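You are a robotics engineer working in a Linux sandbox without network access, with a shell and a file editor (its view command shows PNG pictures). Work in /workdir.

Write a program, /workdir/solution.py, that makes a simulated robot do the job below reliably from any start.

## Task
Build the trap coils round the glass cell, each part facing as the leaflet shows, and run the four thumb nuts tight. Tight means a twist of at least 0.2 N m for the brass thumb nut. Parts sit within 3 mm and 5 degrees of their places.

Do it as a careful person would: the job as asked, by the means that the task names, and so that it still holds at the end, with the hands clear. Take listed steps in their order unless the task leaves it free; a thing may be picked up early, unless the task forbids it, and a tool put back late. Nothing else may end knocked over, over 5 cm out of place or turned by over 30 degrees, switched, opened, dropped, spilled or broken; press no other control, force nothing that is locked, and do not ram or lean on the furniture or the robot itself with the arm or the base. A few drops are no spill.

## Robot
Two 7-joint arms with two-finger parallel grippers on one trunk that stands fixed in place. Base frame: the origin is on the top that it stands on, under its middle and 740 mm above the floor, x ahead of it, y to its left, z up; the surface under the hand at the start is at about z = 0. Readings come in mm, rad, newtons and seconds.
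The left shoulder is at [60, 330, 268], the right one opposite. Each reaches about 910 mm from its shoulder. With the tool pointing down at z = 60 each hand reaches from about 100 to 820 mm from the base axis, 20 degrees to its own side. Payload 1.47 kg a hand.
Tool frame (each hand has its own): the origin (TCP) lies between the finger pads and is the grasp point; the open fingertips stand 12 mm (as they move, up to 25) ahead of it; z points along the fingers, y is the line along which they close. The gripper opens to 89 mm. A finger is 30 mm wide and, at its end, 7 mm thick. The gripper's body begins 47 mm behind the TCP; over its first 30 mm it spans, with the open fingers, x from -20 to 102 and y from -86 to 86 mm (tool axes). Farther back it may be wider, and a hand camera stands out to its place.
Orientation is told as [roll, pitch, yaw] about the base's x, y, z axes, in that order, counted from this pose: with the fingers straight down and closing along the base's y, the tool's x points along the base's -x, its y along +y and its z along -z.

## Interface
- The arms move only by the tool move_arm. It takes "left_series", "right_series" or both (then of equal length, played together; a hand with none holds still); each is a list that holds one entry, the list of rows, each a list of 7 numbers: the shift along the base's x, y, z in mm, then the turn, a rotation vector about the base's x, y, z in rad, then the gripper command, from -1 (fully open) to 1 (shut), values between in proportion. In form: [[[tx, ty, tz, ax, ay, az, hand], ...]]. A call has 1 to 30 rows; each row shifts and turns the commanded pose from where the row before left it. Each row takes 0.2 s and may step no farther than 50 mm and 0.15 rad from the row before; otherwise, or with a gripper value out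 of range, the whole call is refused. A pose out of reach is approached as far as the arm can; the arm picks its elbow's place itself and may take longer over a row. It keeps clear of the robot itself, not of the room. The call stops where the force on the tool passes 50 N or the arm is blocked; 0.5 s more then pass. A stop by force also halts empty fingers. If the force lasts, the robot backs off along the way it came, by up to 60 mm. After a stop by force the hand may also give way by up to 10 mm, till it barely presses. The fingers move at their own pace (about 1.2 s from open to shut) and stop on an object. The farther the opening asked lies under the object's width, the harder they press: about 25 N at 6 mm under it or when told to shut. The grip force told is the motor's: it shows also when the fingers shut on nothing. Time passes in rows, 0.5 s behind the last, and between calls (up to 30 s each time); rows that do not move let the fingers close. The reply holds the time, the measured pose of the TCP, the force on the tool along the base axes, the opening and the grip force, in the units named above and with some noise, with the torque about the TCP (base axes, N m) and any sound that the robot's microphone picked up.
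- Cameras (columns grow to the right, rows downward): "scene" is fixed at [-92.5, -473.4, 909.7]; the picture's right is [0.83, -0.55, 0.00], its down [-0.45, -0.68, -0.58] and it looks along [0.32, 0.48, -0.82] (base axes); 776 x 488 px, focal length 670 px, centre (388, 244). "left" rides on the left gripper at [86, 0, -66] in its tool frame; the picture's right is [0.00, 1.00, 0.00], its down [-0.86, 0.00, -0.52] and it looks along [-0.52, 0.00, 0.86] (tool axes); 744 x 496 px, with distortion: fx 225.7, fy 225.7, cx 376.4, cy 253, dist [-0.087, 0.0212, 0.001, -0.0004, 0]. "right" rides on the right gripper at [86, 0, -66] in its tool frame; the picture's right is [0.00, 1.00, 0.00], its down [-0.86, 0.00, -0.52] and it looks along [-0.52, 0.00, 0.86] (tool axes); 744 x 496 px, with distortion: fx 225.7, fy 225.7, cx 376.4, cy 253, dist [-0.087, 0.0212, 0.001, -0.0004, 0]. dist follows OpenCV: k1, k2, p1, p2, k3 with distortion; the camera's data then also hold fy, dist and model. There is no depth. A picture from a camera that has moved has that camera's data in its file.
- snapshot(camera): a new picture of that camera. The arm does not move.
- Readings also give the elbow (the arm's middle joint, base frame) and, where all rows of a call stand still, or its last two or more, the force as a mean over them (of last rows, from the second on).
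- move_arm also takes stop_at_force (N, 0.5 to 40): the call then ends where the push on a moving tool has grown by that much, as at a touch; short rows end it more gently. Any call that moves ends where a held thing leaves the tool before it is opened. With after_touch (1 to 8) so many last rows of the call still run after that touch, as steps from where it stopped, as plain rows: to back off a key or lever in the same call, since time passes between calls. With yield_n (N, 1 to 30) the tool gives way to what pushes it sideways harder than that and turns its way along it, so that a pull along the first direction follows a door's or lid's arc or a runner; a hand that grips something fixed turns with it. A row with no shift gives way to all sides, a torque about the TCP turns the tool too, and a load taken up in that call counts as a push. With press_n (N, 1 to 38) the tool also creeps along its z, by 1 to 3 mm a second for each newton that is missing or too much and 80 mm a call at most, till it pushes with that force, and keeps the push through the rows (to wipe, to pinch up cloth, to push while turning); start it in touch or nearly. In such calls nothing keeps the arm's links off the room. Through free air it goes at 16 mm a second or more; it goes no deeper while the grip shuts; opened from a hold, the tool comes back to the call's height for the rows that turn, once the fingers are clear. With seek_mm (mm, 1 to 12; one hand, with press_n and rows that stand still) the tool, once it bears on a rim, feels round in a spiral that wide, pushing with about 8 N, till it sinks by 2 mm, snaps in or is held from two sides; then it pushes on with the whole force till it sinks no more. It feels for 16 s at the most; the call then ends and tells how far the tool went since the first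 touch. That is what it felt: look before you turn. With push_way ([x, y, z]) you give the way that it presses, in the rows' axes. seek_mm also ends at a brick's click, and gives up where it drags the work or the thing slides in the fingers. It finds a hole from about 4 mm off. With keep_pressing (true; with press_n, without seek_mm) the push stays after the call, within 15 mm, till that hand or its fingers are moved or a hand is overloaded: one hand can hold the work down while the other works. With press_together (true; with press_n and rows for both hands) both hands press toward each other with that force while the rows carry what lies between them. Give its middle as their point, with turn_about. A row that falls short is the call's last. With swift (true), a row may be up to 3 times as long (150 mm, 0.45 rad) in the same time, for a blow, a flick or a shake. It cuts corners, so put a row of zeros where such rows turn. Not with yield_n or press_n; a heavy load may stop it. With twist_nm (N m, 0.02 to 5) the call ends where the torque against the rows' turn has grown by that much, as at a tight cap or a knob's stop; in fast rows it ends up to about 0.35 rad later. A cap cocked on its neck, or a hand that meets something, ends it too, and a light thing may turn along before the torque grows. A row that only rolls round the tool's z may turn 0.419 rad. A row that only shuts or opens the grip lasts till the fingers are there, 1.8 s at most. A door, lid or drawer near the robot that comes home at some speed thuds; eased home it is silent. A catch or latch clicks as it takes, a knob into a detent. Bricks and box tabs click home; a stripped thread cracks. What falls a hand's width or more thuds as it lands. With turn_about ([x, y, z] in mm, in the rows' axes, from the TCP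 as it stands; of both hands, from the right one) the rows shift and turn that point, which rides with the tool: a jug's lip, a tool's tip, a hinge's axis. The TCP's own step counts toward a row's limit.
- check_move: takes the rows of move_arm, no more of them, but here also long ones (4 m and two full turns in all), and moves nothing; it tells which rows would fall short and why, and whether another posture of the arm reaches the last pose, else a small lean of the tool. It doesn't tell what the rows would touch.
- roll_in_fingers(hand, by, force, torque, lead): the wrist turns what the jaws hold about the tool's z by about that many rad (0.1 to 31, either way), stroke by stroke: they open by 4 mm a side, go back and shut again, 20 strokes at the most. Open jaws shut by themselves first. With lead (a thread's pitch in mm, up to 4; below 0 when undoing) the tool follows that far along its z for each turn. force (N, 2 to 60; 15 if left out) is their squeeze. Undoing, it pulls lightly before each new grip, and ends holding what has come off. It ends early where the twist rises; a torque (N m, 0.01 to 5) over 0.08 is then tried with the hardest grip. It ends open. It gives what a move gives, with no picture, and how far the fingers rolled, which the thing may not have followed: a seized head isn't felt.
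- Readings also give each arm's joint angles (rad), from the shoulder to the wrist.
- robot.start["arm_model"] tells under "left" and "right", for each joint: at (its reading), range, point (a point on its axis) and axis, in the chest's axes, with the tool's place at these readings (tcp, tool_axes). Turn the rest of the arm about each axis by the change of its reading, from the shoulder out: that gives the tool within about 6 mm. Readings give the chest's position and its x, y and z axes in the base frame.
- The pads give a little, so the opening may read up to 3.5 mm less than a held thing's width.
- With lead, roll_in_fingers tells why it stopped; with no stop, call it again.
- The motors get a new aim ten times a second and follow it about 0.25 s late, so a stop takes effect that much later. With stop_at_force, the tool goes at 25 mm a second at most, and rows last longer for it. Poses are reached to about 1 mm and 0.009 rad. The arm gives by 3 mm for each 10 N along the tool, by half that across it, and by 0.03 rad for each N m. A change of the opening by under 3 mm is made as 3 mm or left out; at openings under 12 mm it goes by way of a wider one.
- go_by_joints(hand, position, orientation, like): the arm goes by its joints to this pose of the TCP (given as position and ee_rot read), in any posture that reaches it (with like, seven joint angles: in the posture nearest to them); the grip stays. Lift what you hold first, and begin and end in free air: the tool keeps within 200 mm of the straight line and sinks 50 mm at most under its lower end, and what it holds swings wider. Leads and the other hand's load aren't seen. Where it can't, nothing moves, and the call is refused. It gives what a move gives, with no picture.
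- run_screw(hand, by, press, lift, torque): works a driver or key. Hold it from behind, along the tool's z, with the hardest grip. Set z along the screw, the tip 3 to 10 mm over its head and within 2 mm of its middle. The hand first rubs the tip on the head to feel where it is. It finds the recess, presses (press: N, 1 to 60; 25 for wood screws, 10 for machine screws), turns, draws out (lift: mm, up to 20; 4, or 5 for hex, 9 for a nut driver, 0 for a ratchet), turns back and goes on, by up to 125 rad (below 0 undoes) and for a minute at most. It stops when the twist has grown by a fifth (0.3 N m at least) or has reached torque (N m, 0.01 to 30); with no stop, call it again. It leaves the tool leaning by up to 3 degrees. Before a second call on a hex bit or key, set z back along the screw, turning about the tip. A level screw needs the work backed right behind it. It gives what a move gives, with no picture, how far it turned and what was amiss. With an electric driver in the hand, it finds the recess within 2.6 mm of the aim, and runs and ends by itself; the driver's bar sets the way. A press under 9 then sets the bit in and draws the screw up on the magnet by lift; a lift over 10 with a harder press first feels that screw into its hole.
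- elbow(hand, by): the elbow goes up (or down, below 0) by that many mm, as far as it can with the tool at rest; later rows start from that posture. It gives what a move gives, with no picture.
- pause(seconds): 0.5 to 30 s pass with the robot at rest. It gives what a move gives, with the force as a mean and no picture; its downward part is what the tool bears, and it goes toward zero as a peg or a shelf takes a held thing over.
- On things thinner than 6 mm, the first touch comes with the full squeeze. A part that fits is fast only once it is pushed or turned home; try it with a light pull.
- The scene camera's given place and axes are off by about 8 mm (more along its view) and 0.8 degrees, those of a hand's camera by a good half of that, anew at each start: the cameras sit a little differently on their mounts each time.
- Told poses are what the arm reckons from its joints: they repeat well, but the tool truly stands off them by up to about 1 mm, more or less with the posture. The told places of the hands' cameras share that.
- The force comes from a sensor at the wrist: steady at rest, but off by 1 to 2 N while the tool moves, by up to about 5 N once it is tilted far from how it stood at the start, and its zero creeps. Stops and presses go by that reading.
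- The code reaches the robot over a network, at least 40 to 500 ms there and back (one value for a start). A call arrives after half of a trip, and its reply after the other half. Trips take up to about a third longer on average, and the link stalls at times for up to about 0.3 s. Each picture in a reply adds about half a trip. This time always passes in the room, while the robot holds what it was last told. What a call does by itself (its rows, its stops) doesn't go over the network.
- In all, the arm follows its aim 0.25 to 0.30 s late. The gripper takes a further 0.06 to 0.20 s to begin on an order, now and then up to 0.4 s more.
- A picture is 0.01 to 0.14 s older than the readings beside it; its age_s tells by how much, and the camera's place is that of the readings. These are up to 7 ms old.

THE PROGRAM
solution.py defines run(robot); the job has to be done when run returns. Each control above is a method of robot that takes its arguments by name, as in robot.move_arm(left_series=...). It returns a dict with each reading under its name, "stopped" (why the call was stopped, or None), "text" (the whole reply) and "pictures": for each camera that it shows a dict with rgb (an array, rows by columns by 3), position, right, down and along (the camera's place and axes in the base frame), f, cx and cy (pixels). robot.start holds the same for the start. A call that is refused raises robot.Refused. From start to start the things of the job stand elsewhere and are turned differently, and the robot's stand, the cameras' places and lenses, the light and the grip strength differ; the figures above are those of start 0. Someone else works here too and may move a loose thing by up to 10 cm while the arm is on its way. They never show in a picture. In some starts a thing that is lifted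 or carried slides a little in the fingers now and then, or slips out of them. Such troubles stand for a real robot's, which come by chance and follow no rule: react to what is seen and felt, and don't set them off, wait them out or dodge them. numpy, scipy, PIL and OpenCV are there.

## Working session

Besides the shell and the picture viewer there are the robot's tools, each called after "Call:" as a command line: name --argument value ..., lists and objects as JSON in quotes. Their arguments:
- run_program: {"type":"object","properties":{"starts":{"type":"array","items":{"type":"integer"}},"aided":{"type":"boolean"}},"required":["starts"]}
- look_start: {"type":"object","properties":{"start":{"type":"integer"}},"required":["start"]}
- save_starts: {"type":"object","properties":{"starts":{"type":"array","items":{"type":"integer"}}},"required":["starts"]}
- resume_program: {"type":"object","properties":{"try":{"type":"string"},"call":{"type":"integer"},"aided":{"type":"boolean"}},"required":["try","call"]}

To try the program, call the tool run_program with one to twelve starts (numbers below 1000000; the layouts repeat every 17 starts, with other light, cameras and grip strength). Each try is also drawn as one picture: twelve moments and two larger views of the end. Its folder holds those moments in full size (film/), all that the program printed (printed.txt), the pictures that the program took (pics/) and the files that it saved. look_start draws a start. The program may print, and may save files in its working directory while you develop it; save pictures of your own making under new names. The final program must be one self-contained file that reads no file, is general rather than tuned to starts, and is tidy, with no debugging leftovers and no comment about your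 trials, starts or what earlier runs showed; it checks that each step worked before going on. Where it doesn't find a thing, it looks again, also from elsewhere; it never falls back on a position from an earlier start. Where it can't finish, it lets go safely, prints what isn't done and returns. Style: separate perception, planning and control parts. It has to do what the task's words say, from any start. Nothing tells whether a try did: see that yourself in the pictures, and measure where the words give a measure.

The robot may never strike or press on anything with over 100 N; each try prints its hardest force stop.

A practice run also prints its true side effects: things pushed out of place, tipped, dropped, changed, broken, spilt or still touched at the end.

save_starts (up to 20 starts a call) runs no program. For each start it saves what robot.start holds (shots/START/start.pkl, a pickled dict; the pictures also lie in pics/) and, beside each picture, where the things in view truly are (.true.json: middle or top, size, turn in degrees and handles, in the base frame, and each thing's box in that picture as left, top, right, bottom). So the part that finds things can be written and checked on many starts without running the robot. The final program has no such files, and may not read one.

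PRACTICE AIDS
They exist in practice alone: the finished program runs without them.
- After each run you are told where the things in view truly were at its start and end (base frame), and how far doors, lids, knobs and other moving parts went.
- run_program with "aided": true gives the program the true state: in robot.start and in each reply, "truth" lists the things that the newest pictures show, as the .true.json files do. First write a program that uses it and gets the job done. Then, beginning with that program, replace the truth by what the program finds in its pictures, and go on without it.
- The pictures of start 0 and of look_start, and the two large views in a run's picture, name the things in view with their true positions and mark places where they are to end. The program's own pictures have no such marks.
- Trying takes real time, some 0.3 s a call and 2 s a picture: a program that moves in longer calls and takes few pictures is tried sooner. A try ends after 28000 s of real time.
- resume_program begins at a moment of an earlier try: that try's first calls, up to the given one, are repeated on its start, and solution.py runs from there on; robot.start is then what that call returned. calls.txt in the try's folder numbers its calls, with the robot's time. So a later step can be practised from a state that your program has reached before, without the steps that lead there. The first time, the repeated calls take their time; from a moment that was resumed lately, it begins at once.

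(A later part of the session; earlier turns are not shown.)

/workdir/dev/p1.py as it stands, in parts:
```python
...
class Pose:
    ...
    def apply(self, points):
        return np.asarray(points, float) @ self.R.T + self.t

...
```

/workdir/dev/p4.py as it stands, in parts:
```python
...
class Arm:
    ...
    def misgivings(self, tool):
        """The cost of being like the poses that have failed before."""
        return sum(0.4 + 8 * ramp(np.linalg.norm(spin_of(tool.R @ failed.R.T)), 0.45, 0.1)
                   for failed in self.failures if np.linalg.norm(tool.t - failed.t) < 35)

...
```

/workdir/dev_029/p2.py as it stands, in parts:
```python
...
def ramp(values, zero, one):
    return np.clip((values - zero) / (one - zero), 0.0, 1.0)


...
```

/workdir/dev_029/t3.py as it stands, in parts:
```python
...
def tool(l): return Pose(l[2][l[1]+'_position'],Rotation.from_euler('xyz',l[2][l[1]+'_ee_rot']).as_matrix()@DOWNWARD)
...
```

```bash
cd /workdir && wc -l dev/p?.py && cat dev/build.sh && cat dev/p4.py
```

```text
   302 dev/p1.py
   287 dev/p2.py
   520 dev/p3.py
   472 dev/p4.py
   180 dev/p5.py
   673 dev/p6.py
  2434 total
#!/bin/sh
# usage: build.sh [extra files]; no argument gives the clean solution
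cd /workdir/dev; (for i in 1 2 3 4 5 6; do cat p$i.py; [ $i = 6 ] || echo; done; for f in "$@"; do cat $f; done) > ../solution.py; python3 -m py_compile ../solution.py && rm -rf ../__pycache__ && wc -l ../solution.py

# =============================================================================================
# Planning
# =============================================================================================

# The leaflet's steps: each part's seat in the stand's frame, and the height of its underside
# where it first meets the rods or the cradle.
Step = namedtuple("Step", "kind seat entry")
ROD_END = 114.0
STEPS = ([Step(PLATE, Pose((0, 0, BASE_TOP)), ROD_END), Step(RED_COIL, Pose((0, 0, 29)), ROD_END),
          Step(CELL, Pose((0, 74.4, 48.2)), 54.0)]
         + [Step(SPACER, Pose((x, y, 33.5)), ROD_END) for x, y in RODS]
         + [Step(BLUE_COIL, Pose((0, 0, 78)), ROD_END - 14.2), Step(PLATE, Pose((0, 0, 97)), ROD_END)]
         + [Step(NUT, Pose((x, y, NUT_RESTING)), ROD_END) for x, y in RODS])
TRAVEL_HEIGHT = 135.0
QUARTER = TURN / 4

# The opening that the fingers read on a part, and the one with which they come and go.
Jaws = namedtuple("Jaws", "width opening")
JAWS = {PLATE: Jaws(30.5, 41.0), RED_COIL: Jaws(30.7, 41.0), BLUE_COIL: Jaws(30.7, 41.0),
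        CELL: Jaws(30.0, 42.0), SPACER: Jaws(15.2, 27.0), NUT: Jaws(25.2, 37.0)}
KNOB_JAWS, FLANK_JAWS = Jaws(21.0, 32.0), Jaws(29.6, 42.0)
EAR_JAWS, SWEEPING_JAWS = Jaws(18.6, 31.0), Jaws(6.0, 6.0)

# How far a small part may lie to one side of the pads' middle.
ASIDES = (0, 4, -4, 7.5, -7.5, 11.5, -11.5)

# A ring that is held by an ear swings on it as on a hinge: the ears' middles, how far the ring
# hangs down from one, and the slope at which it is let go when it is laid out.
EARS = {kind: np.array([(x, y, height) for x, y in RODS])
        for kind, height in ((PLATE, 4.0), (RED_COIL, 2.25), (BLUE_COIL, 16.5))}
EAR_SPAN, LAID_SLOPE = 122.4, 0.35

# The tilts about its y axis at which a part stays on the table, each with the most times
# that it then has to be laid down anew before it stands upright.
RESTS = {CELL: {0.0: 0, QUARTER: 1, -QUARTER: 1}, SPACER: {0.0: 0, QUARTER: 1, -QUARTER: 1},
         NUT: {0.0: 0, NUT_ON_RIM: 1, -NUT_ON_RIM: 1, QUARTER: 2, -QUARTER: 2, math.pi: 3},
         **{kind: {0.0: 0} for kind in RINGS}}

# A way to hold a part: the tool's pose in the part's frame, and how awkward that is.
Hold = namedtuple("Hold", "tool jaws cost")
# A way to move a part: the tool's poses for taking it and for letting it go, and the part's
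# pose on the table, or None if it goes to its seat.
Move = namedtuple("Move", "arm thing hold pick put rest")


def pads_on(jaws, spot, heading, lean, aside=0.0, depth=0.0):
    """The tool's pose with that spot between the pads, so far aside and behind the fingertips."""
    turn = about_z(heading) @ spin([0, lean, 0]) @ DOWNWARD
    return Pose(spot - turn @ [aside, 0, fingertip(jaws.width) - depth], turn)


def ring_holds(kind):
    """Holds on a ring's wall, between the ears, with one finger in the bore."""
    sides = (QUARTER, -QUARTER, 0.0 if kind is PLATE else math.pi)
    tips = {0.0: 1.6, 0.17: 3.8, 0.35: 3.5} if kind is PLATE else {0.0: 2.5, 0.17: 11.0}
    leans = sorted({way * lean for way in (1, -1) for lean in tips})
    return [Hold(pads_on(JAWS[kind], about_z(side + aside) @ [27, 0, tips[abs(lean)]],
                         side + aside + way, lean),
                 JAWS[kind], 12 * abs(lean) + 40 * aside ** 2)
            for side, aside, way, lean
            in product(sides, (0.0, 0.15, -0.15, 0.27, -0.27), (QUARTER, -QUARTER), leans)]


def cross_holds(kind, jaws, frame, headings, steepest, asides, depths, cost=0.0):
    """Holds across a part at a frame's origin, but for those that bite too little or meet the part."""
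    boxes = finger_boxes(jaws.opening) + PALM_BOXES + CAMERA_BOXES
    leans, found = np.radians(range(-steepest, steepest + 1, 15)), []
    for heading, lean, aside, depth in product(headings, leans, asides, depths):
        tool = frame @ pads_on(jaws, np.zeros(3), heading, lean, aside, depth)
        points, bite = tool.local(kind.points), depth + 4.6 * abs(math.cos(lean))
        if bite > 3 and not any((np.abs(points - box.pose.t) < box.half + 1).all(axis=1).any()
                                for box in boxes):
            found.append(Hold(tool, jaws, cost + 3 * min(abs(lean), 0.8) + 0.1 * abs(aside)
                              + 0.2 * (depths[0] - depth) + 0.7 * max(4 - depth, 0)))
    return found


def ear_holds(kind):
    found = []
    for ear in EARS[kind]:
        outward = Pose(ear, about_z(math.atan2(ear[1], ear[0])))
        found += cross_holds(kind, EAR_JAWS, outward, (0, math.pi), 180, (0, 8, -8), (6, 2.8, 1.1), 8.0)
    return found


def cell_holds():
    """Holds on the cell's block and knob, and from either flank for when it lies on the other."""
    across = (QUARTER, -QUARTER)
    found = cross_holds(CELL, JAWS[CELL], Pose((0, 0, 19)), across, 60, (0,), (9, 7, 5))
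    found += cross_holds(CELL, KNOB_JAWS, CELL.shapes[0].pose, np.arange(12) * TURN / 12, 90,
                         ASIDES, (5, 2.3), 4.0)
    for side in (1, -1):
        flank = Pose((4.5 * side, -22, 14.7), spin([0, side * QUARTER, 0]))
        found += cross_holds(CELL, FLANK_JAWS, flank, across, 30, (0,), (9, 5), 4.0)
    return found


@lru_cache(maxsize=None)
def holds(kind):
    if kind in RINGS:
        return ring_holds(kind) + ear_holds(kind)
    if kind is CELL:
        return cell_holds()
    height, steepest = (45, 90) if kind is SPACER else (10.3, 180)
    return cross_holds(kind, JAWS[kind], Pose(height * UP), (0,), steepest, ASIDES,
                       (7, 5.5, 4, 2.5, 0.8))


def pinched_ear(kind, hold):
    """The middle of the ear that is between the pads, and the way from the ring's middle to it."""
    ear = min(EARS[kind], key=lambda ear: np.linalg.norm(hold.tool.local(ear) - 20 * UP))
    return ear, unit(ear * [1, 1, 0])


def along_pads(tool):
    """The steepest way up along the pads."""
    return unit(UP - tool.R[2, 1] * tool.R[:, 1])


def borne(kind, hold, tool):
    """How a part that is held so lies in the tool frame once it is lifted."""
    if hold.jaws != EAR_JAWS:
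        return hold.tool.inverse()
    ear, outward = pinched_ear(kind, hold)
    turn = axes_with((0, 1, 0), along_pads(tool) @ tool.R) @ axes_with(hold.tool.R[:, 1], outward).T
    return Pose(hold.tool.local(ear) - turn @ ear, turn)


def laying(kind, hold, slope):
    """The upright tool as it lays a ring out by an ear, in the frame in which the ring ends flat."""
    ear, outward = pinched_ear(kind, hold)
    turn = axes_with(hold.tool.R[:, 1], -UP)
    spot = ear * [1, 1, 0] + EAR_SPAN * (1.15 * (math.cos(slope) - 1) * outward + math.sin(slope) * UP)
    return Pose(spot - turn @ hold.tool.local(ear), turn)


def faces(kind, pose):
    """The poses of a part that can't be told from this one."""
    if kind not in ROUND:
        return [pose]
    if math.sin(pose.tilt) > 0.05:
        pose = Pose(pose.t, about_z(math.atan2(pose.axis[1], pose.axis[0])) @ spin([0, pose.tilt, 0]))
    ends = [pose]
    if kind is SPACER and pose.tilt > 1:
        ends.append(pose @ Pose().turned([0, math.pi, 0], kind.middle))
    return [end @ Pose(R=about_z(k * TURN / 24)) for end in ends for k in range(24)]


@lru_cache(maxsize=None)
def hand_points(opening, closed):
    """Points on the hand, in the tool frame, as it closes from the one opening to the other."""
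    fine = finger_boxes(opening) + finger_boxes(closed)[::4]
    coarse = PALM_BOXES + CAMERA_BOXES + [WRIST_TUBE]
    return np.vstack([shape.pose.apply(shape.surface(step))
                      for shapes, step in ((fine, 5.0), (coarse, 9.0)) for shape in shapes])


def closing(jaws):
    return hand_points(jaws.opening, jaws.width)


class Relief:
    """How high the things stand over each spot of the table, and within margins round it."""

    GRAIN = 2.0
    CORNER = np.array([-400.0, -1000.0])
    CELLS = (700, 1000)
    MARGINS = (2, 4, 8, 16)
    WALL, NEIGHBOURS = 1000.0, 260.0

    def __init__(self, scene, without=None, spared=None):
        """What stands right under the spared point is left out: the rod that a part goes on."""
        heights = np.zeros(self.CELLS, np.float32)
        points = np.vstack([thing.points for thing in scene.besides(without)])
        if spared is not None:
            points = points[np.hypot(*(points - spared).T[:2]) > 3.5]
        np.maximum.at(heights, self._cells(points), points[:, 2])
        x, y = [self.CORNER[axis] + self.GRAIN * np.arange(self.CELLS[axis]) for axis in (0, 1)]
        beyond = np.maximum(scene.table.right - y, y - scene.table.left)
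        heights[:, beyond > 120] = self.NEIGHBOURS
        heights[x > scene.table.far - 8] = self.WALL
        self.heights, self.layers = heights, []
        for margin in self.MARGINS:
            steps = np.arange(-margin, margin + 1, self.GRAIN)
            disc = np.hypot(*np.meshgrid(steps, steps)) < margin + 1
            self.layers.append(cv2.dilate(heights, disc.astype(np.uint8)))
        bare = (heights == 0) & (beyond < -70)
        self.room = cv2.distanceTransform(bare.astype(np.uint8), cv2.DIST_L2, 5)

    def _cells(self, points):
        cells = np.rint((points[:, :2] - self.CORNER) / self.GRAIN).astype(int)
        return tuple(np.clip(cells[:, axis], 0, self.CELLS[axis] - 1) for axis in (0, 1))

    def clearance(self, points, above=1.0):
        """The widest margin that these points keep from all that reaches up to them, or 0."""
        cells, kept = self._cells(points), 0
        for margin, layer in zip(self.MARGINS, self.layers):
            if (points[:, 2] < layer[cells] + above).any():
                break
            kept = margin
        return kept

    def overlap(self, points):
        """How many of these points lie well under the tops of the things."""
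        return np.count_nonzero(points[:, 2] < self.heights[self._cells(points)] - 3)

    def room_at(self, spots):
        """How far the table is bare round each spot."""
        return self.room[self._cells(spots)] * self.GRAIN


class Arm:
    """Where an arm reaches and how it swings.

    Its polar coordinates are the wrist's radius and bearing from the shoulder, the height of
    the TCP, the tool's roll and pitch, and its twist: the yaw counted from that bearing. The
    last joint ends its travel at twists of 0 and one turn.
    """

    WRIST = 247.0
    CRANK = 76.0
    JOINT = Tube(0, 0, 48, -45, 45).surface(12.0)

    def __init__(self, side):
        self.side = side
        self.shoulder = np.array([60.0, 330.0 * side, 268.0])
        self.failures = []

    def polar(self, tool, twist=math.pi):
        x, y, _ = tool.t - self.WRIST * tool.axis - self.shoulder
        roll, pitch, yaw = Rotation.from_matrix(tool.R @ DOWNWARD).as_euler("xyz")
        bearing = math.atan2(y, x)
        return np.array([math.hypot(x, y), bearing, tool.t[2], roll, pitch,
                         twist + wrap(yaw - bearing - twist)])

    def tool_at(self, polar):
        radius, bearing, height, roll, pitch, twist = polar
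        turn = Rotation.from_euler("xyz", [roll, pitch, bearing + twist]).as_matrix() @ DOWNWARD
        x, y, _ = self.shoulder + about_z(bearing)[:, 0] * radius + self.WRIST * turn[:, 2]
        return Pose((x, y, height), turn)

    def joint(self, tool):
        """Where the forearm ends."""
        wrist = tool.t - self.WRIST * tool.axis
        inward = self.shoulder - wrist
        return wrist + self.CRANK * unit(inward - inward @ tool.axis * tool.axis)

    def stretch(self, tool):
        return np.linalg.norm(self.joint(tool) - self.shoulder)

    def clearance(self, tool, points, relief, above=1.0):
        return relief.clearance(np.vstack([tool.apply(points), self.joint(tool) + self.JOINT]), above)

    def cost(self, tool, points, relief):
        """How awkward it is to come straight down to this pose; infinite where it can't be done."""
        lean, roll = math.pi - tool.tilt, abs(tool.R[2, 1])
        if lean > 1.1 or roll > 0.6:
            return math.inf
        stretch = self.stretch(tool)
        apart = min(flat_distance(tool.t - back * tool.axis, self.shoulder * [1, -1, 1]) + spare
                    for back, spare in ((self.WRIST, 0), (120, 30)))
        if not 104 < stretch < 640 or apart < 140:
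            return math.inf
        twist = abs(self.polar(tool)[5] - math.pi)
        clearance = self.clearance(tool, points, relief) if twist < math.pi - 0.2 else 0
        return ({0: math.inf, 2: 4.0, 4: 1.5, 8: 0.3, 16: 0.0}[clearance] + 1.5 * lean + 10 * roll
                + 0.05 * twist ** 2 + 3 * ramp(twist, 2.6, 2.95)
                + 3 * ramp(flat_distance(self.joint(tool), self.shoulder), 140, 105)
                + ramp(stretch, 500, 640) + 6 * ramp(apart, 225, 160) + self.misgivings(tool))

    def misgivings(self, tool):
        """The cost of being like the poses that have failed before."""
        return sum(0.4 + 8 * ramp(np.linalg.norm(spin_of(tool.R @ failed.R.T)), 0.45, 0.1)
                   for failed in self.failures if np.linalg.norm(tool.t - failed.t) < 35)

    def route(self, start, twist, goal, points, relief):
        """Poses from start to goal that swing round the shoulder clear of all things, or None."""
        first, last = self.polar(start, twist), self.polar(goal)
        change = np.abs(last - first)
        length = math.hypot(change[0], change[1] * max(first[0], last[0]), change[2])
        shares = np.linspace(0, 1, 2 + int(max(length / 40, (change[1] + change[3:].sum()) / 0.14)))
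        hump = np.sqrt(np.maximum(np.sin(math.pi * shares), 0))[:, None]
        enough = min(self.clearance(pose, points, relief, 8) for pose in (start, goal))
        detours = sorted(product((0, 50, 100, 160, -60), (0, 50, 110, 180)),
                         key=lambda detour: abs(detour[0]) + detour[1])
        for wanted, (inward, rise) in product((16, 8, 4), detours):
            polars = first + shares[:, None] * (last - first) + hump * [-inward, 0, rise, 0, 0, 0]
            poses = [self.tool_at(polar) for polar in polars[1:]]
            if all(100 < self.stretch(pose) < 645
                   and self.clearance(pose, points, relief, 8) >= min(wanted, enough)
                   for pose in poses[:-1]):
                return poses
        return None


def raised(tool, points, height=TRAVEL_HEIGHT, way=UP):
    """The pose above this one, along way, at which none of the points is under that height."""
    return tool.shifted(max(height - (tool.apply(points) @ way).min(), 0) * way)


def way_in(thing, pick, jaws):
    """The line along which the fingers come: along the bore if one goes into it."""
    return thing.pose.axis if thing.kind in RINGS and jaws != EAR_JAWS else along_pads(pick)


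def hovering(thing, pick, jaws):
    """The pose on that line at which the hand is just clear of the part."""
    way = way_in(thing, pick, jaws)
    return raised(pick, closing(jaws), (thing.points @ way).max() + 3, way)


def thinned(route, most):
    """At most so many poses of a route, with its last one."""
    return route[::-math.ceil(len(route) / most)][::-1]


def aligned(tool, load, pose):
    """The tool's pose, near this one, that brings its load to that pose, or a like-looking one."""
    part = tool @ load.pose
    if load.kind in ROUND:
        turn = unit(np.cross(part.axis, pose.axis)) * (pose.inverse() @ part).tilt
    else:
        turn = spin_of(pose.R @ part.R.T)
    return tool.turned(turn, part.t).shifted(pose.t - part.t)


def upright_tool(x, y, z, yaw):
    return Pose((x, y, z), about_z(yaw) @ DOWNWARD)


def on_nut(x, y, z, yaw):
    """The upright tool on a nut whose underside is at that point."""
    return upright_tool(x, y, z + 5 + fingertip(JAWS[NUT].width), yaw)


def mountable(kind, hold):
    """Whether a part that is held so can go straight to its seat."""
    axial = hold.tool.tilt > math.pi - 0.07 and flat_distance(hold.tool.t, (0, 0)) < 2
    return hold.jaws == JAWS[kind] and (kind is not NUT or axial)


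class Planner:
    """Chooses how to take a part and where to put it.

    A part goes to its seat if it can. If not, it is laid on a bare spot, as nearly upright as
    may be, to be taken anew; the more often it has been relaid, the less welcome that is. One
    that the fingers can't get round is swept into the open.
    """

    RELAY_COST, REST_COST = 5.0, 16.0

    def __init__(self, arms, scene, kind, relaid):
        self.arms, self.scene, self.kind, self.relaid = arms, scene, kind, relaid

    @staticmethod
    def ranked(arm, hold, poses, relief):
        """The tool's poses on a part in one of these poses, with their costs, best first."""
        tools = [pose @ hold.tool for pose in poses]
        costs = [arm.cost(tool, closing(hold.jaws), relief) for tool in tools]
        return [(costs[k], tools[k]) for k in np.argsort(costs) if costs[k] < math.inf]

    def crowding(self, spots, relief):
        """How badly each spot suits the part; from 6 on, it doesn't fit there or is out of reach."""
        room = relief.room_at(spots) - np.hypot(*self.kind.points.T[:2]).max()
        span = np.min([np.hypot(*(spots - arm.shoulder).T[:2]) for arm in self.arms], axis=0)
        return 4 * ramp(room, 70, 10) + 2 * ramp(span, 270, 190) + 6 * ((room < 10) | (span < 190))

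    def bare_spots(self, near, relief):
        """Spots on the bare table, not far from this point, on which to lay the part."""
        x, y = np.meshgrid(np.arange(150, 480, 15.0), np.arange(-450, 451, 15.0))
        spots = np.stack([x, y, 0 * x], -1).reshape(-1, 3)
        cost = self.crowding(spots, relief)
        cost = np.where(cost < 6, cost + np.hypot(*(spots - near).T[:2]) / 300, math.inf)
        chosen = []
        while len(chosen) < 6 and cost.min() < math.inf:
            chosen.append(spots[cost.argmin()])
            cost[np.linalg.norm(spots - chosen[-1], axis=1) < 70] = math.inf
        return chosen

    def relays(self, arm, hold, tilt, spots, relief, most_drop):
        """Ways to leave the part so tilted on one of the spots: cost, tool's pose and part's pose.

        Where the fingers reach the table first, the part drops the rest of the way.
        """
        if hold.jaws == EAR_JAWS:
            hold = hold._replace(tool=laying(self.kind, hold, LAID_SLOPE))
        rest = resting(self.kind, np.zeros(3), tilt, 0, 0).pose
        drop = max(1.1 - (rest @ hold.tool).apply(closing(hold.jaws))[:, 2].min(), 0)
        found = []
        for rank, spot in enumerate(spots if drop <= most_drop else []):
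            poses = [Pose(spot + drop * UP, about_z(k * TURN / 12)) @ rest for k in range(12)]
            found += [(cost + 0.3 * rank + drop, put, (put @ hold.tool.inverse()).shifted(-drop * UP))
                      for cost, put in self.ranked(arm, hold, poses, relief)]
        return found

    def best_relay(self, arm, hold, near):
        """The tool's pose and the part's for getting rid of a part that is held so, or None."""
        relief = Relief(self.scene)
        spots = self.bare_spots(near, relief)
        ways = [(cost + self.REST_COST * more, put, rest) for tilt, more in RESTS[self.kind].items()
                for cost, put, rest in self.relays(arm, hold, tilt, spots, relief, 25.0)]
        return min(ways, key=itemgetter(0))[1:] if ways else None

    def moves(self, thing, seat, seat_relief):
        """The moves of one part, as lazy series of what each costs at least, ending in the move."""
        relief, whole = Relief(self.scene, without=thing), Relief(self.scene)
        spots = self.bare_spots(seat.t if self.relaid else thing.middle, relief)
        poses, relay_cost = faces(self.kind, thing.pose), self.RELAY_COST * (1 + 2 * self.relaid)

        def open_to(arm, pick, jaws):
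            if jaws == EAR_JAWS and not arm.clearance(pick, hand_points(jaws.opening, jaws.opening), whole):
                return False
            return arm.clearance(hovering(thing, pick, jaws), closing(jaws), relief) > 0

        @lru_cache(maxsize=None)
        def best_pick(arm, hold):
            return next(((cost, pick) for cost, pick in self.ranked(arm, hold, poses, relief)
                         if open_to(arm, pick, hold.jaws)), None)

        def weigh(arm, hold, tilt, cost):
            yield cost, None
            if best_pick(arm, hold) is None:
                return
            pick_cost, pick = best_pick(arm, hold)
            yield cost + pick_cost, None
            if tilt is None:
                puts = [(*put, None) for put in self.ranked(arm, hold, faces(self.kind, seat), seat_relief)]
            else:
                puts = self.relays(arm, hold, tilt, spots, relief, 4.0)
            if puts:
                put_cost, put, rest = min(puts, key=itemgetter(0))
                yield cost + pick_cost + put_cost, Move(arm, thing, hold, pick, put, rest)

        for arm, hold in product(self.arms, holds(self.kind)):
            if thing.pose.tilt < 0.1 and mountable(self.kind, hold):
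                yield weigh(arm, hold, None, hold.cost)
            for tilt, more in RESTS[self.kind].items():
                yield weigh(arm, hold, tilt, hold.cost + relay_cost + self.REST_COST * more)

    def best_move(self, things, seat):
        """The best way to take one of these parts toward the seat, or None."""
        seat_relief = Relief(self.scene, spared=seat.t)
        series = [costs for thing in things for costs in self.moves(thing, seat, seat_relief)]
        return next((move for _, move in heapq.merge(*series, key=itemgetter(0)) if move), None)

    def best_sweep(self, thing):
        """The arm, the pose with the fingertips beside a part and the shift that frees it, or None."""
        whole, relief = Relief(self.scene), Relief(self.scene, without=thing)
        points, hand, ways = thing.points, closing(SWEEPING_JAWS), []
        for heading in np.arange(24) * TURN / 24:
            way = about_z(heading)[:, 0]
            if relief.overlap(points + 25 * way) > relief.overlap(points):
                continue
            crowding = self.crowding(thing.middle + np.outer((90, 180), way), relief).sum()
            rear = points[np.argmin(points @ way + np.abs((points - thing.middle) @ np.cross(UP, way)))]
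            low = points[np.hypot(*(points - rear).T[:2]) < 8][:, 2].min() + 2.5
            for arm, turn, lean in product(self.arms, range(4), (0, 0.5, -0.5, 1.0, -1.0)):
                start = pads_on(SWEEPING_JAWS, np.array([*rear[:2], low]), heading + turn * QUARTER,
                                lean, 15 * np.sign(lean))
                start = start.shifted(-20 * way)
                if arm.cost(start, hand, whole) < math.inf:
                    cost = max(arm.cost(start.shifted(far * way), hand, relief) for far in (0, 35, 70, 110))
                    ways.append((cost + crowding, arm, start, 110 * way))
        return min((way for way in ways if way[0] < math.inf), key=itemgetter(0), default=[0])[1:] or None

    def best_reach(self, nut):
        """The arm and the upright pose with which to work on a nut that is on its rod."""
        relief, hold = Relief(self.scene, nut, nut.pose.t), Hold(on_nut(0, 0, 0, 0), JAWS[NUT], 0)
        ways = [(cost + 0.5 * (arm.polar(pose)[5] - math.pi) ** 2, arm, pose) for arm in self.arms
                for cost, pose in self.ranked(arm, hold, faces(NUT, nut.pose), relief)]
        return min(ways, key=itemgetter(0))[1:] if ways else None
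```

```bash
cd /workdir && cat dev/t7.py && cat dev/x4.py && ls && cat /tmp/lg.sh
```

```text
import sys,time,pickle,resource
exec(''.join(open(f'/workdir/dev/p{i}.py').read() for i in (1,2,3,4)))
np.set_printoptions(precision=0,suppress=True,linewidth=170)
K={k.name:k for k in (*STOCK,ROBOT_BODY)}
def scene(n):
    s=Scene(); s.loose=[Thing(K[a],Pose(t,R)) for a,t,R in pickle.load(open(f'/tmp/scene{n}.pkl','rb')) if a!='robot']; s.table=Region(*pickle.load(open(f'/tmp/table{n}.pkl','rb'))); return s
def do_step(s,step,arms,cur,out,things=None,verbose=False):
        seat=s.stand.pose@step.seat
        relaid=0
        for att in range(25):
            t0=time.time(); P=Planner(arms,s,step.kind,relaid); m=P.best_move(things or s.of(step.kind),seat); dt=time.time()-t0
            if m is None: out.append(f'NONE {step.kind.name} {[(t.middle,round(t.pose.tilt,2)) for t in things or s.of(step.kind)]} {dt:.0f}s'); s.loose.remove((things or s.of(step.kind))[0]); s.mounted.append(Thing(step.kind,seat)); return False
            rel=Relief(s,m.thing); hold=borne(step.kind,m.hold,m.pick); seated=m.rest is None; end=Thing(step.kind,m.rest); hp=closing(m.hold.jaws)
            a=m.arm; pts=np.vstack([hp,hold.apply(step.kind.points)])
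            r1=a.route(cur[a],3.14,raised(m.pick,hp),hp,Relief(s)); r2=a.route(raised(m.pick,pts),3.14,raised(m.put,pts),pts,rel); cur[a]=raised(m.put,pts)
            c=[a.clearance(m.pick,hp,rel),a.clearance(m.put,hp,Relief(s,spared=seat.t) if seated else rel)]; l=[round(180-math.degrees(p.tilt)) for p in (m.pick,m.put)]
            if verbose or not seated or min(c)<4 or max(l)>15 or not r1 or not r2: out.append(f"{step.kind.name} {m.thing.middle} t{math.degrees(m.thing.pose.tilt):.0f} {'L' if a.side>0 else 'R'} w{m.hold.jaws.width} clear{c} lean{l} roll{m.pick.R[2,1]:.2f} D{a.stretch(m.pick):.0f} {'' if seated else 'RELAY '+str(end.middle)+' t%d'%math.degrees(end.pose.tilt)} {'' if r1 and r2 else 'NOROUTE'+str((bool(r1),bool(r2)))} {dt:.0f}s")
            if not r1 or not r2: a.failures.append(m.pick); continue
            s.loose.remove(m.thing)
            if seated: s.mounted.append(Thing(step.kind,seat)); return True
            s.loose.append(end); relaid+=1
            if end.pose.tilt>.1: a.failures.append(m.put)
            if things: things=[end]
        out.append('LOOP '+step.kind.name); return False
def fresh():
    arms=[Arm(1),Arm(-1)]; return arms,{a:a.tool_at([340,.65*a.side,300,0,0,3.14]) for a in arms}
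def play(s):
    arms,cur=fresh(); out=[]
    for step in STEPS: do_step(s,step,arms,cur,out)
    for nut in s.mounted[-4:]:
        nut.pose.t[2]=NUT_TIGHT
        if Planner(arms,s,NUT,0).best_reach(nut) is None: out.append('NO REACH')
    return out
if __name__=='__main__':
  t0=time.time(); print({k.name:len(holds(k)) for k in PARTS},time.time()-t0)
  for n in [int(a) for a in sys.argv[1:]]:
    t0=time.time(); out=play(scene(n))
    print(n,f'{time.time()-t0:.0f}s'); [print('    ',o) for o in out]

def run(robot):
    b = Builder(_Robot(robot)); L, h = b.hands; b.scene.table = Region(-70, 730, -700, 600)
    b.place.use(h); b.place.park(h); b.place.use(h)
    out = []
    for kind, r, bearing in ((SPACER, 97, 0.2), (NUT, 108, 0.3), (NUT, 140, 0.8), (SPACER, 120, 1.9), (NUT, 180, 0.0)):
        spot = h.arm.shoulder * [1, 1, 0] + r * about_z(bearing)[:, 0]; jaws = JAWS[kind]; rel = Relief(b.scene)
        for lean in (0, 15, -15, 30, -30, 45, -45):
            for k in range(12):
                yaw = bearing + k * TURN / 12
                pick = pads_on(jaws, spot + (45 if kind is SPACER else 10.3) * UP, yaw, math.radians(lean), 0, 4)
                cost = h.arm.cost(pick, closing(jaws), rel)
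                if cost == math.inf: continue
                top = raised(pick, closing(jaws)); fetch = b.place.route(h, top, jaws.opening)
                if not fetch: verdict = 'noroute'; n = 0
                else:
                    poses = thinned(fetch, 12) + [pick]; n = len(poses)
                    rows = rows_between(h.aim, poses, jaws.opening, math.inf, math.inf)
                    a = robot.check_move(right_series=[rows]); verdict = ' '.join(v for x, v in a.items() if 'fall' in x)[:170]
                out.append(f"{kind.name[:6]} r{r} lean{lean} k{k} tw{h.arm.polar(pick)[5]:.1f} cost{cost:.1f} D{h.arm.stretch(pick):.0f} flat{flat_distance(h.arm.joint(pick), h.arm.shoulder):.0f} Dtop{h.arm.stretch(top):.0f} n{n} {verdict}")
    open('checks.txt', 'w').write('\n'.join(out))
dev
dev_019
dev_020
dev_025
dev_029
pics
runs
shots
solution.py
start0
#!/bin/sh
# lg.sh run start from to
grep -E "MOVE|DROPPED|PRINT|SEARCH|DRAG|LAID|AUDIT|ODD|CHECK|REFUSED" /workdir/runs/$1_start$2/log.txt | awk -v a=${3:-0} -v b=${4:-99999} '$1>=a && $1<=b' | sed -E 's/; the commanded pose.*//; s/array//g' | tr -s ' ' | cut -c1-${5:-190}
```

```bash
cd /workdir && cp -r dev dev_033 && cat dev/ed.py && python3 - <<'E'
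import re
p='/workdir/dev/p4.py'; s=open(p).read()
old="""                + ramp(stretch, 500, 640) + 6 * ramp(apart, 225, 160) + self.misgivings(tool))
"""
new="""                + ramp(stretch, 500, 640) + 6 * ramp(apart, 225, 160)
                + 8 * ramp(self.body_room(tool, points), 95, 76) + self.misgivings(tool))

    def body_room(self, tool, points):
        \"\"\"How far these points of the hand stay from the axes of both shoulders.\"\"\"
        x, y, _ = tool.apply(points).T
        return math.sqrt(((x - self.shoulder[0]) ** 2 + (np.abs(y) - abs(self.shoulder[1])) ** 2).min())
"""
assert s.count(old)==1
open(p,'w').write(s.replace(old,new))
E
(python3 dev/t7.py 9 3 16 15 0 1 2 4 > /tmp/a.txt 2>&1 &) ; python3 dev/t7.py 5 6 7 8 10 11 12 13 14 > /tmp/b.txt 2>&1; sleep 20; cat /tmp/a.txt /tmp/b.txt
```

```text
def sub(f,*pairs):
    f='/workdir/dev/'+f; s=open(f).read()
    for a,b in zip(pairs[::2],pairs[1::2]):
        assert s.count(a)==1,(s.count(a),a)
        s=s.replace(a,b)
    open(f,'w').write(s)
def cut(f,a,b,new):
    """replaces from the start of a up to (not including) b"""
    f='/workdir/dev/'+f; s=open(f).read(); assert s.count(a)==1,(s.count(a),a)
    i=s.index(a); j=s.index(b,i+1) if b else len(s); open(f,'w').write(s[:i]+new+s[j:])
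{'copper plate': 926, 'red coil': 778, 'blue coil': 762, 'glass cell': 1162, 'spacer': 413, 'thumb nut': 819} 3.244227170944214
9 6s
     spacer [ 156. -313.   29.] t0 R w15.2 clear[16, 16] lean[30, 30] roll0.00 D180   2s
3 6s
     thumb nut [ 164. -299.    8.] t0 R w25.2 clear[8, 16] lean[15, 15] roll0.00 D108 RELAY [ 330. -375.    8.] t0  2s
16 11s
     spacer [ -10. -237.   29.] t0 R w15.2 clear[16, 8] lean[30, 30] roll0.00 D188  NOROUTE(False, False) 2s
     spacer [ -10. -237.   29.] t0 R w15.2 clear[16, 16] lean[30, 30] roll0.00 D184  NOROUTE(False, False) 2s
     spacer [ -10. -237.   29.] t0 L w15.2 clear[16, 16] lean[30, 30] roll0.00 D457   2s
15 9s
     spacer [ 141. -245.   29.] t0 R w15.2 clear[16, 8] lean[30, 30] roll0.00 D189   2s
0 6s
     spacer [ 399. -336.    8.] t90 R w15.2 clear[8, 16] lean[60, 30] roll0.00 D360 RELAY [ 405. -375.   29.] t0  2s
     thumb nut [ 235. -306.   11.] t43 R w25.2 clear[8, 16] lean[43, 0] roll0.00 D146 RELAY [ 240. -105.    7.] t0  1s
1 7s
     thumb nut [  90. -225.    8.] t0 R w25.2 clear[8, 16] lean[15, 15] roll0.00 D111 RELAY [150. -75.   8.] t0  2s
2 5s
     spacer [ 273. -424.    7.] t89 R w15.2 clear[8, 16] lean[59, 30] roll0.00 D232 RELAY [ 420. -390.   29.] t0  1s
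4 7s
     thumb nut [ 128. -226.    8.] t0 R w25.2 clear[16, 16] lean[15, 15] roll0.00 D121 RELAY [ 210. -105.    8.] t0  2s
{'copper plate': 926, 'red coil': 778, 'blue coil': 762, 'glass cell': 1162, 'spacer': 413, 'thumb nut': 819} 3.2342939376831055
5 6s
     thumb nut [ 135. -431.    8.] t0 R w25.2 clear[16, 16] lean[15, 15] roll0.00 D122 RELAY [ 330. -300.    8.] t0  1s
6 6s
     thumb nut [ 454. -244.   11.] t43 R w25.2 clear[8, 16] lean[28, 15] roll0.00 D462 RELAY [ 435. -105.    8.] t0  1s
7 4s
8 7s
     thumb nut [  91. -232.    8.] t0 R w25.2 clear[8, 16] lean[15, 15] roll0.00 D108 RELAY [150. -75.   8.] t0  3s
10 5s
     spacer [ 133. -405.   29.] t0 R w15.2 clear[16, 8] lean[30, 30] roll0.00 D183   1s
11 4s
     glass cell [219. 315.  22.] t0 L w30.0 clear[16, 16] lean[30, 30] roll0.00 D123   0s
12 5s
     thumb nut [ 293. -160.   11.] t43 L w25.2 clear[8, 16] lean[43, 0] roll0.00 D334 RELAY [300. -75.   8.] t0  1s
13 9s
     spacer [ 485. -294.    8.] t90 R w15.2 clear[16, 16] lean[30, 60] roll0.00 D499 RELAY [ 270. -150.   29.] t0  1s
     thumb nut [87. -9.  8.] t0 L w25.2 clear[16, 16] lean[15, 15] roll0.00 D293 RELAY [150. -15.   8.] t0  1s
14 6s
     thumb nut [ 125. -435.    8.] t0 R w25.2 clear[16, 16] lean[15, 15] roll0.00 D121 RELAY [ 330. -300.    8.] t0  1s
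```

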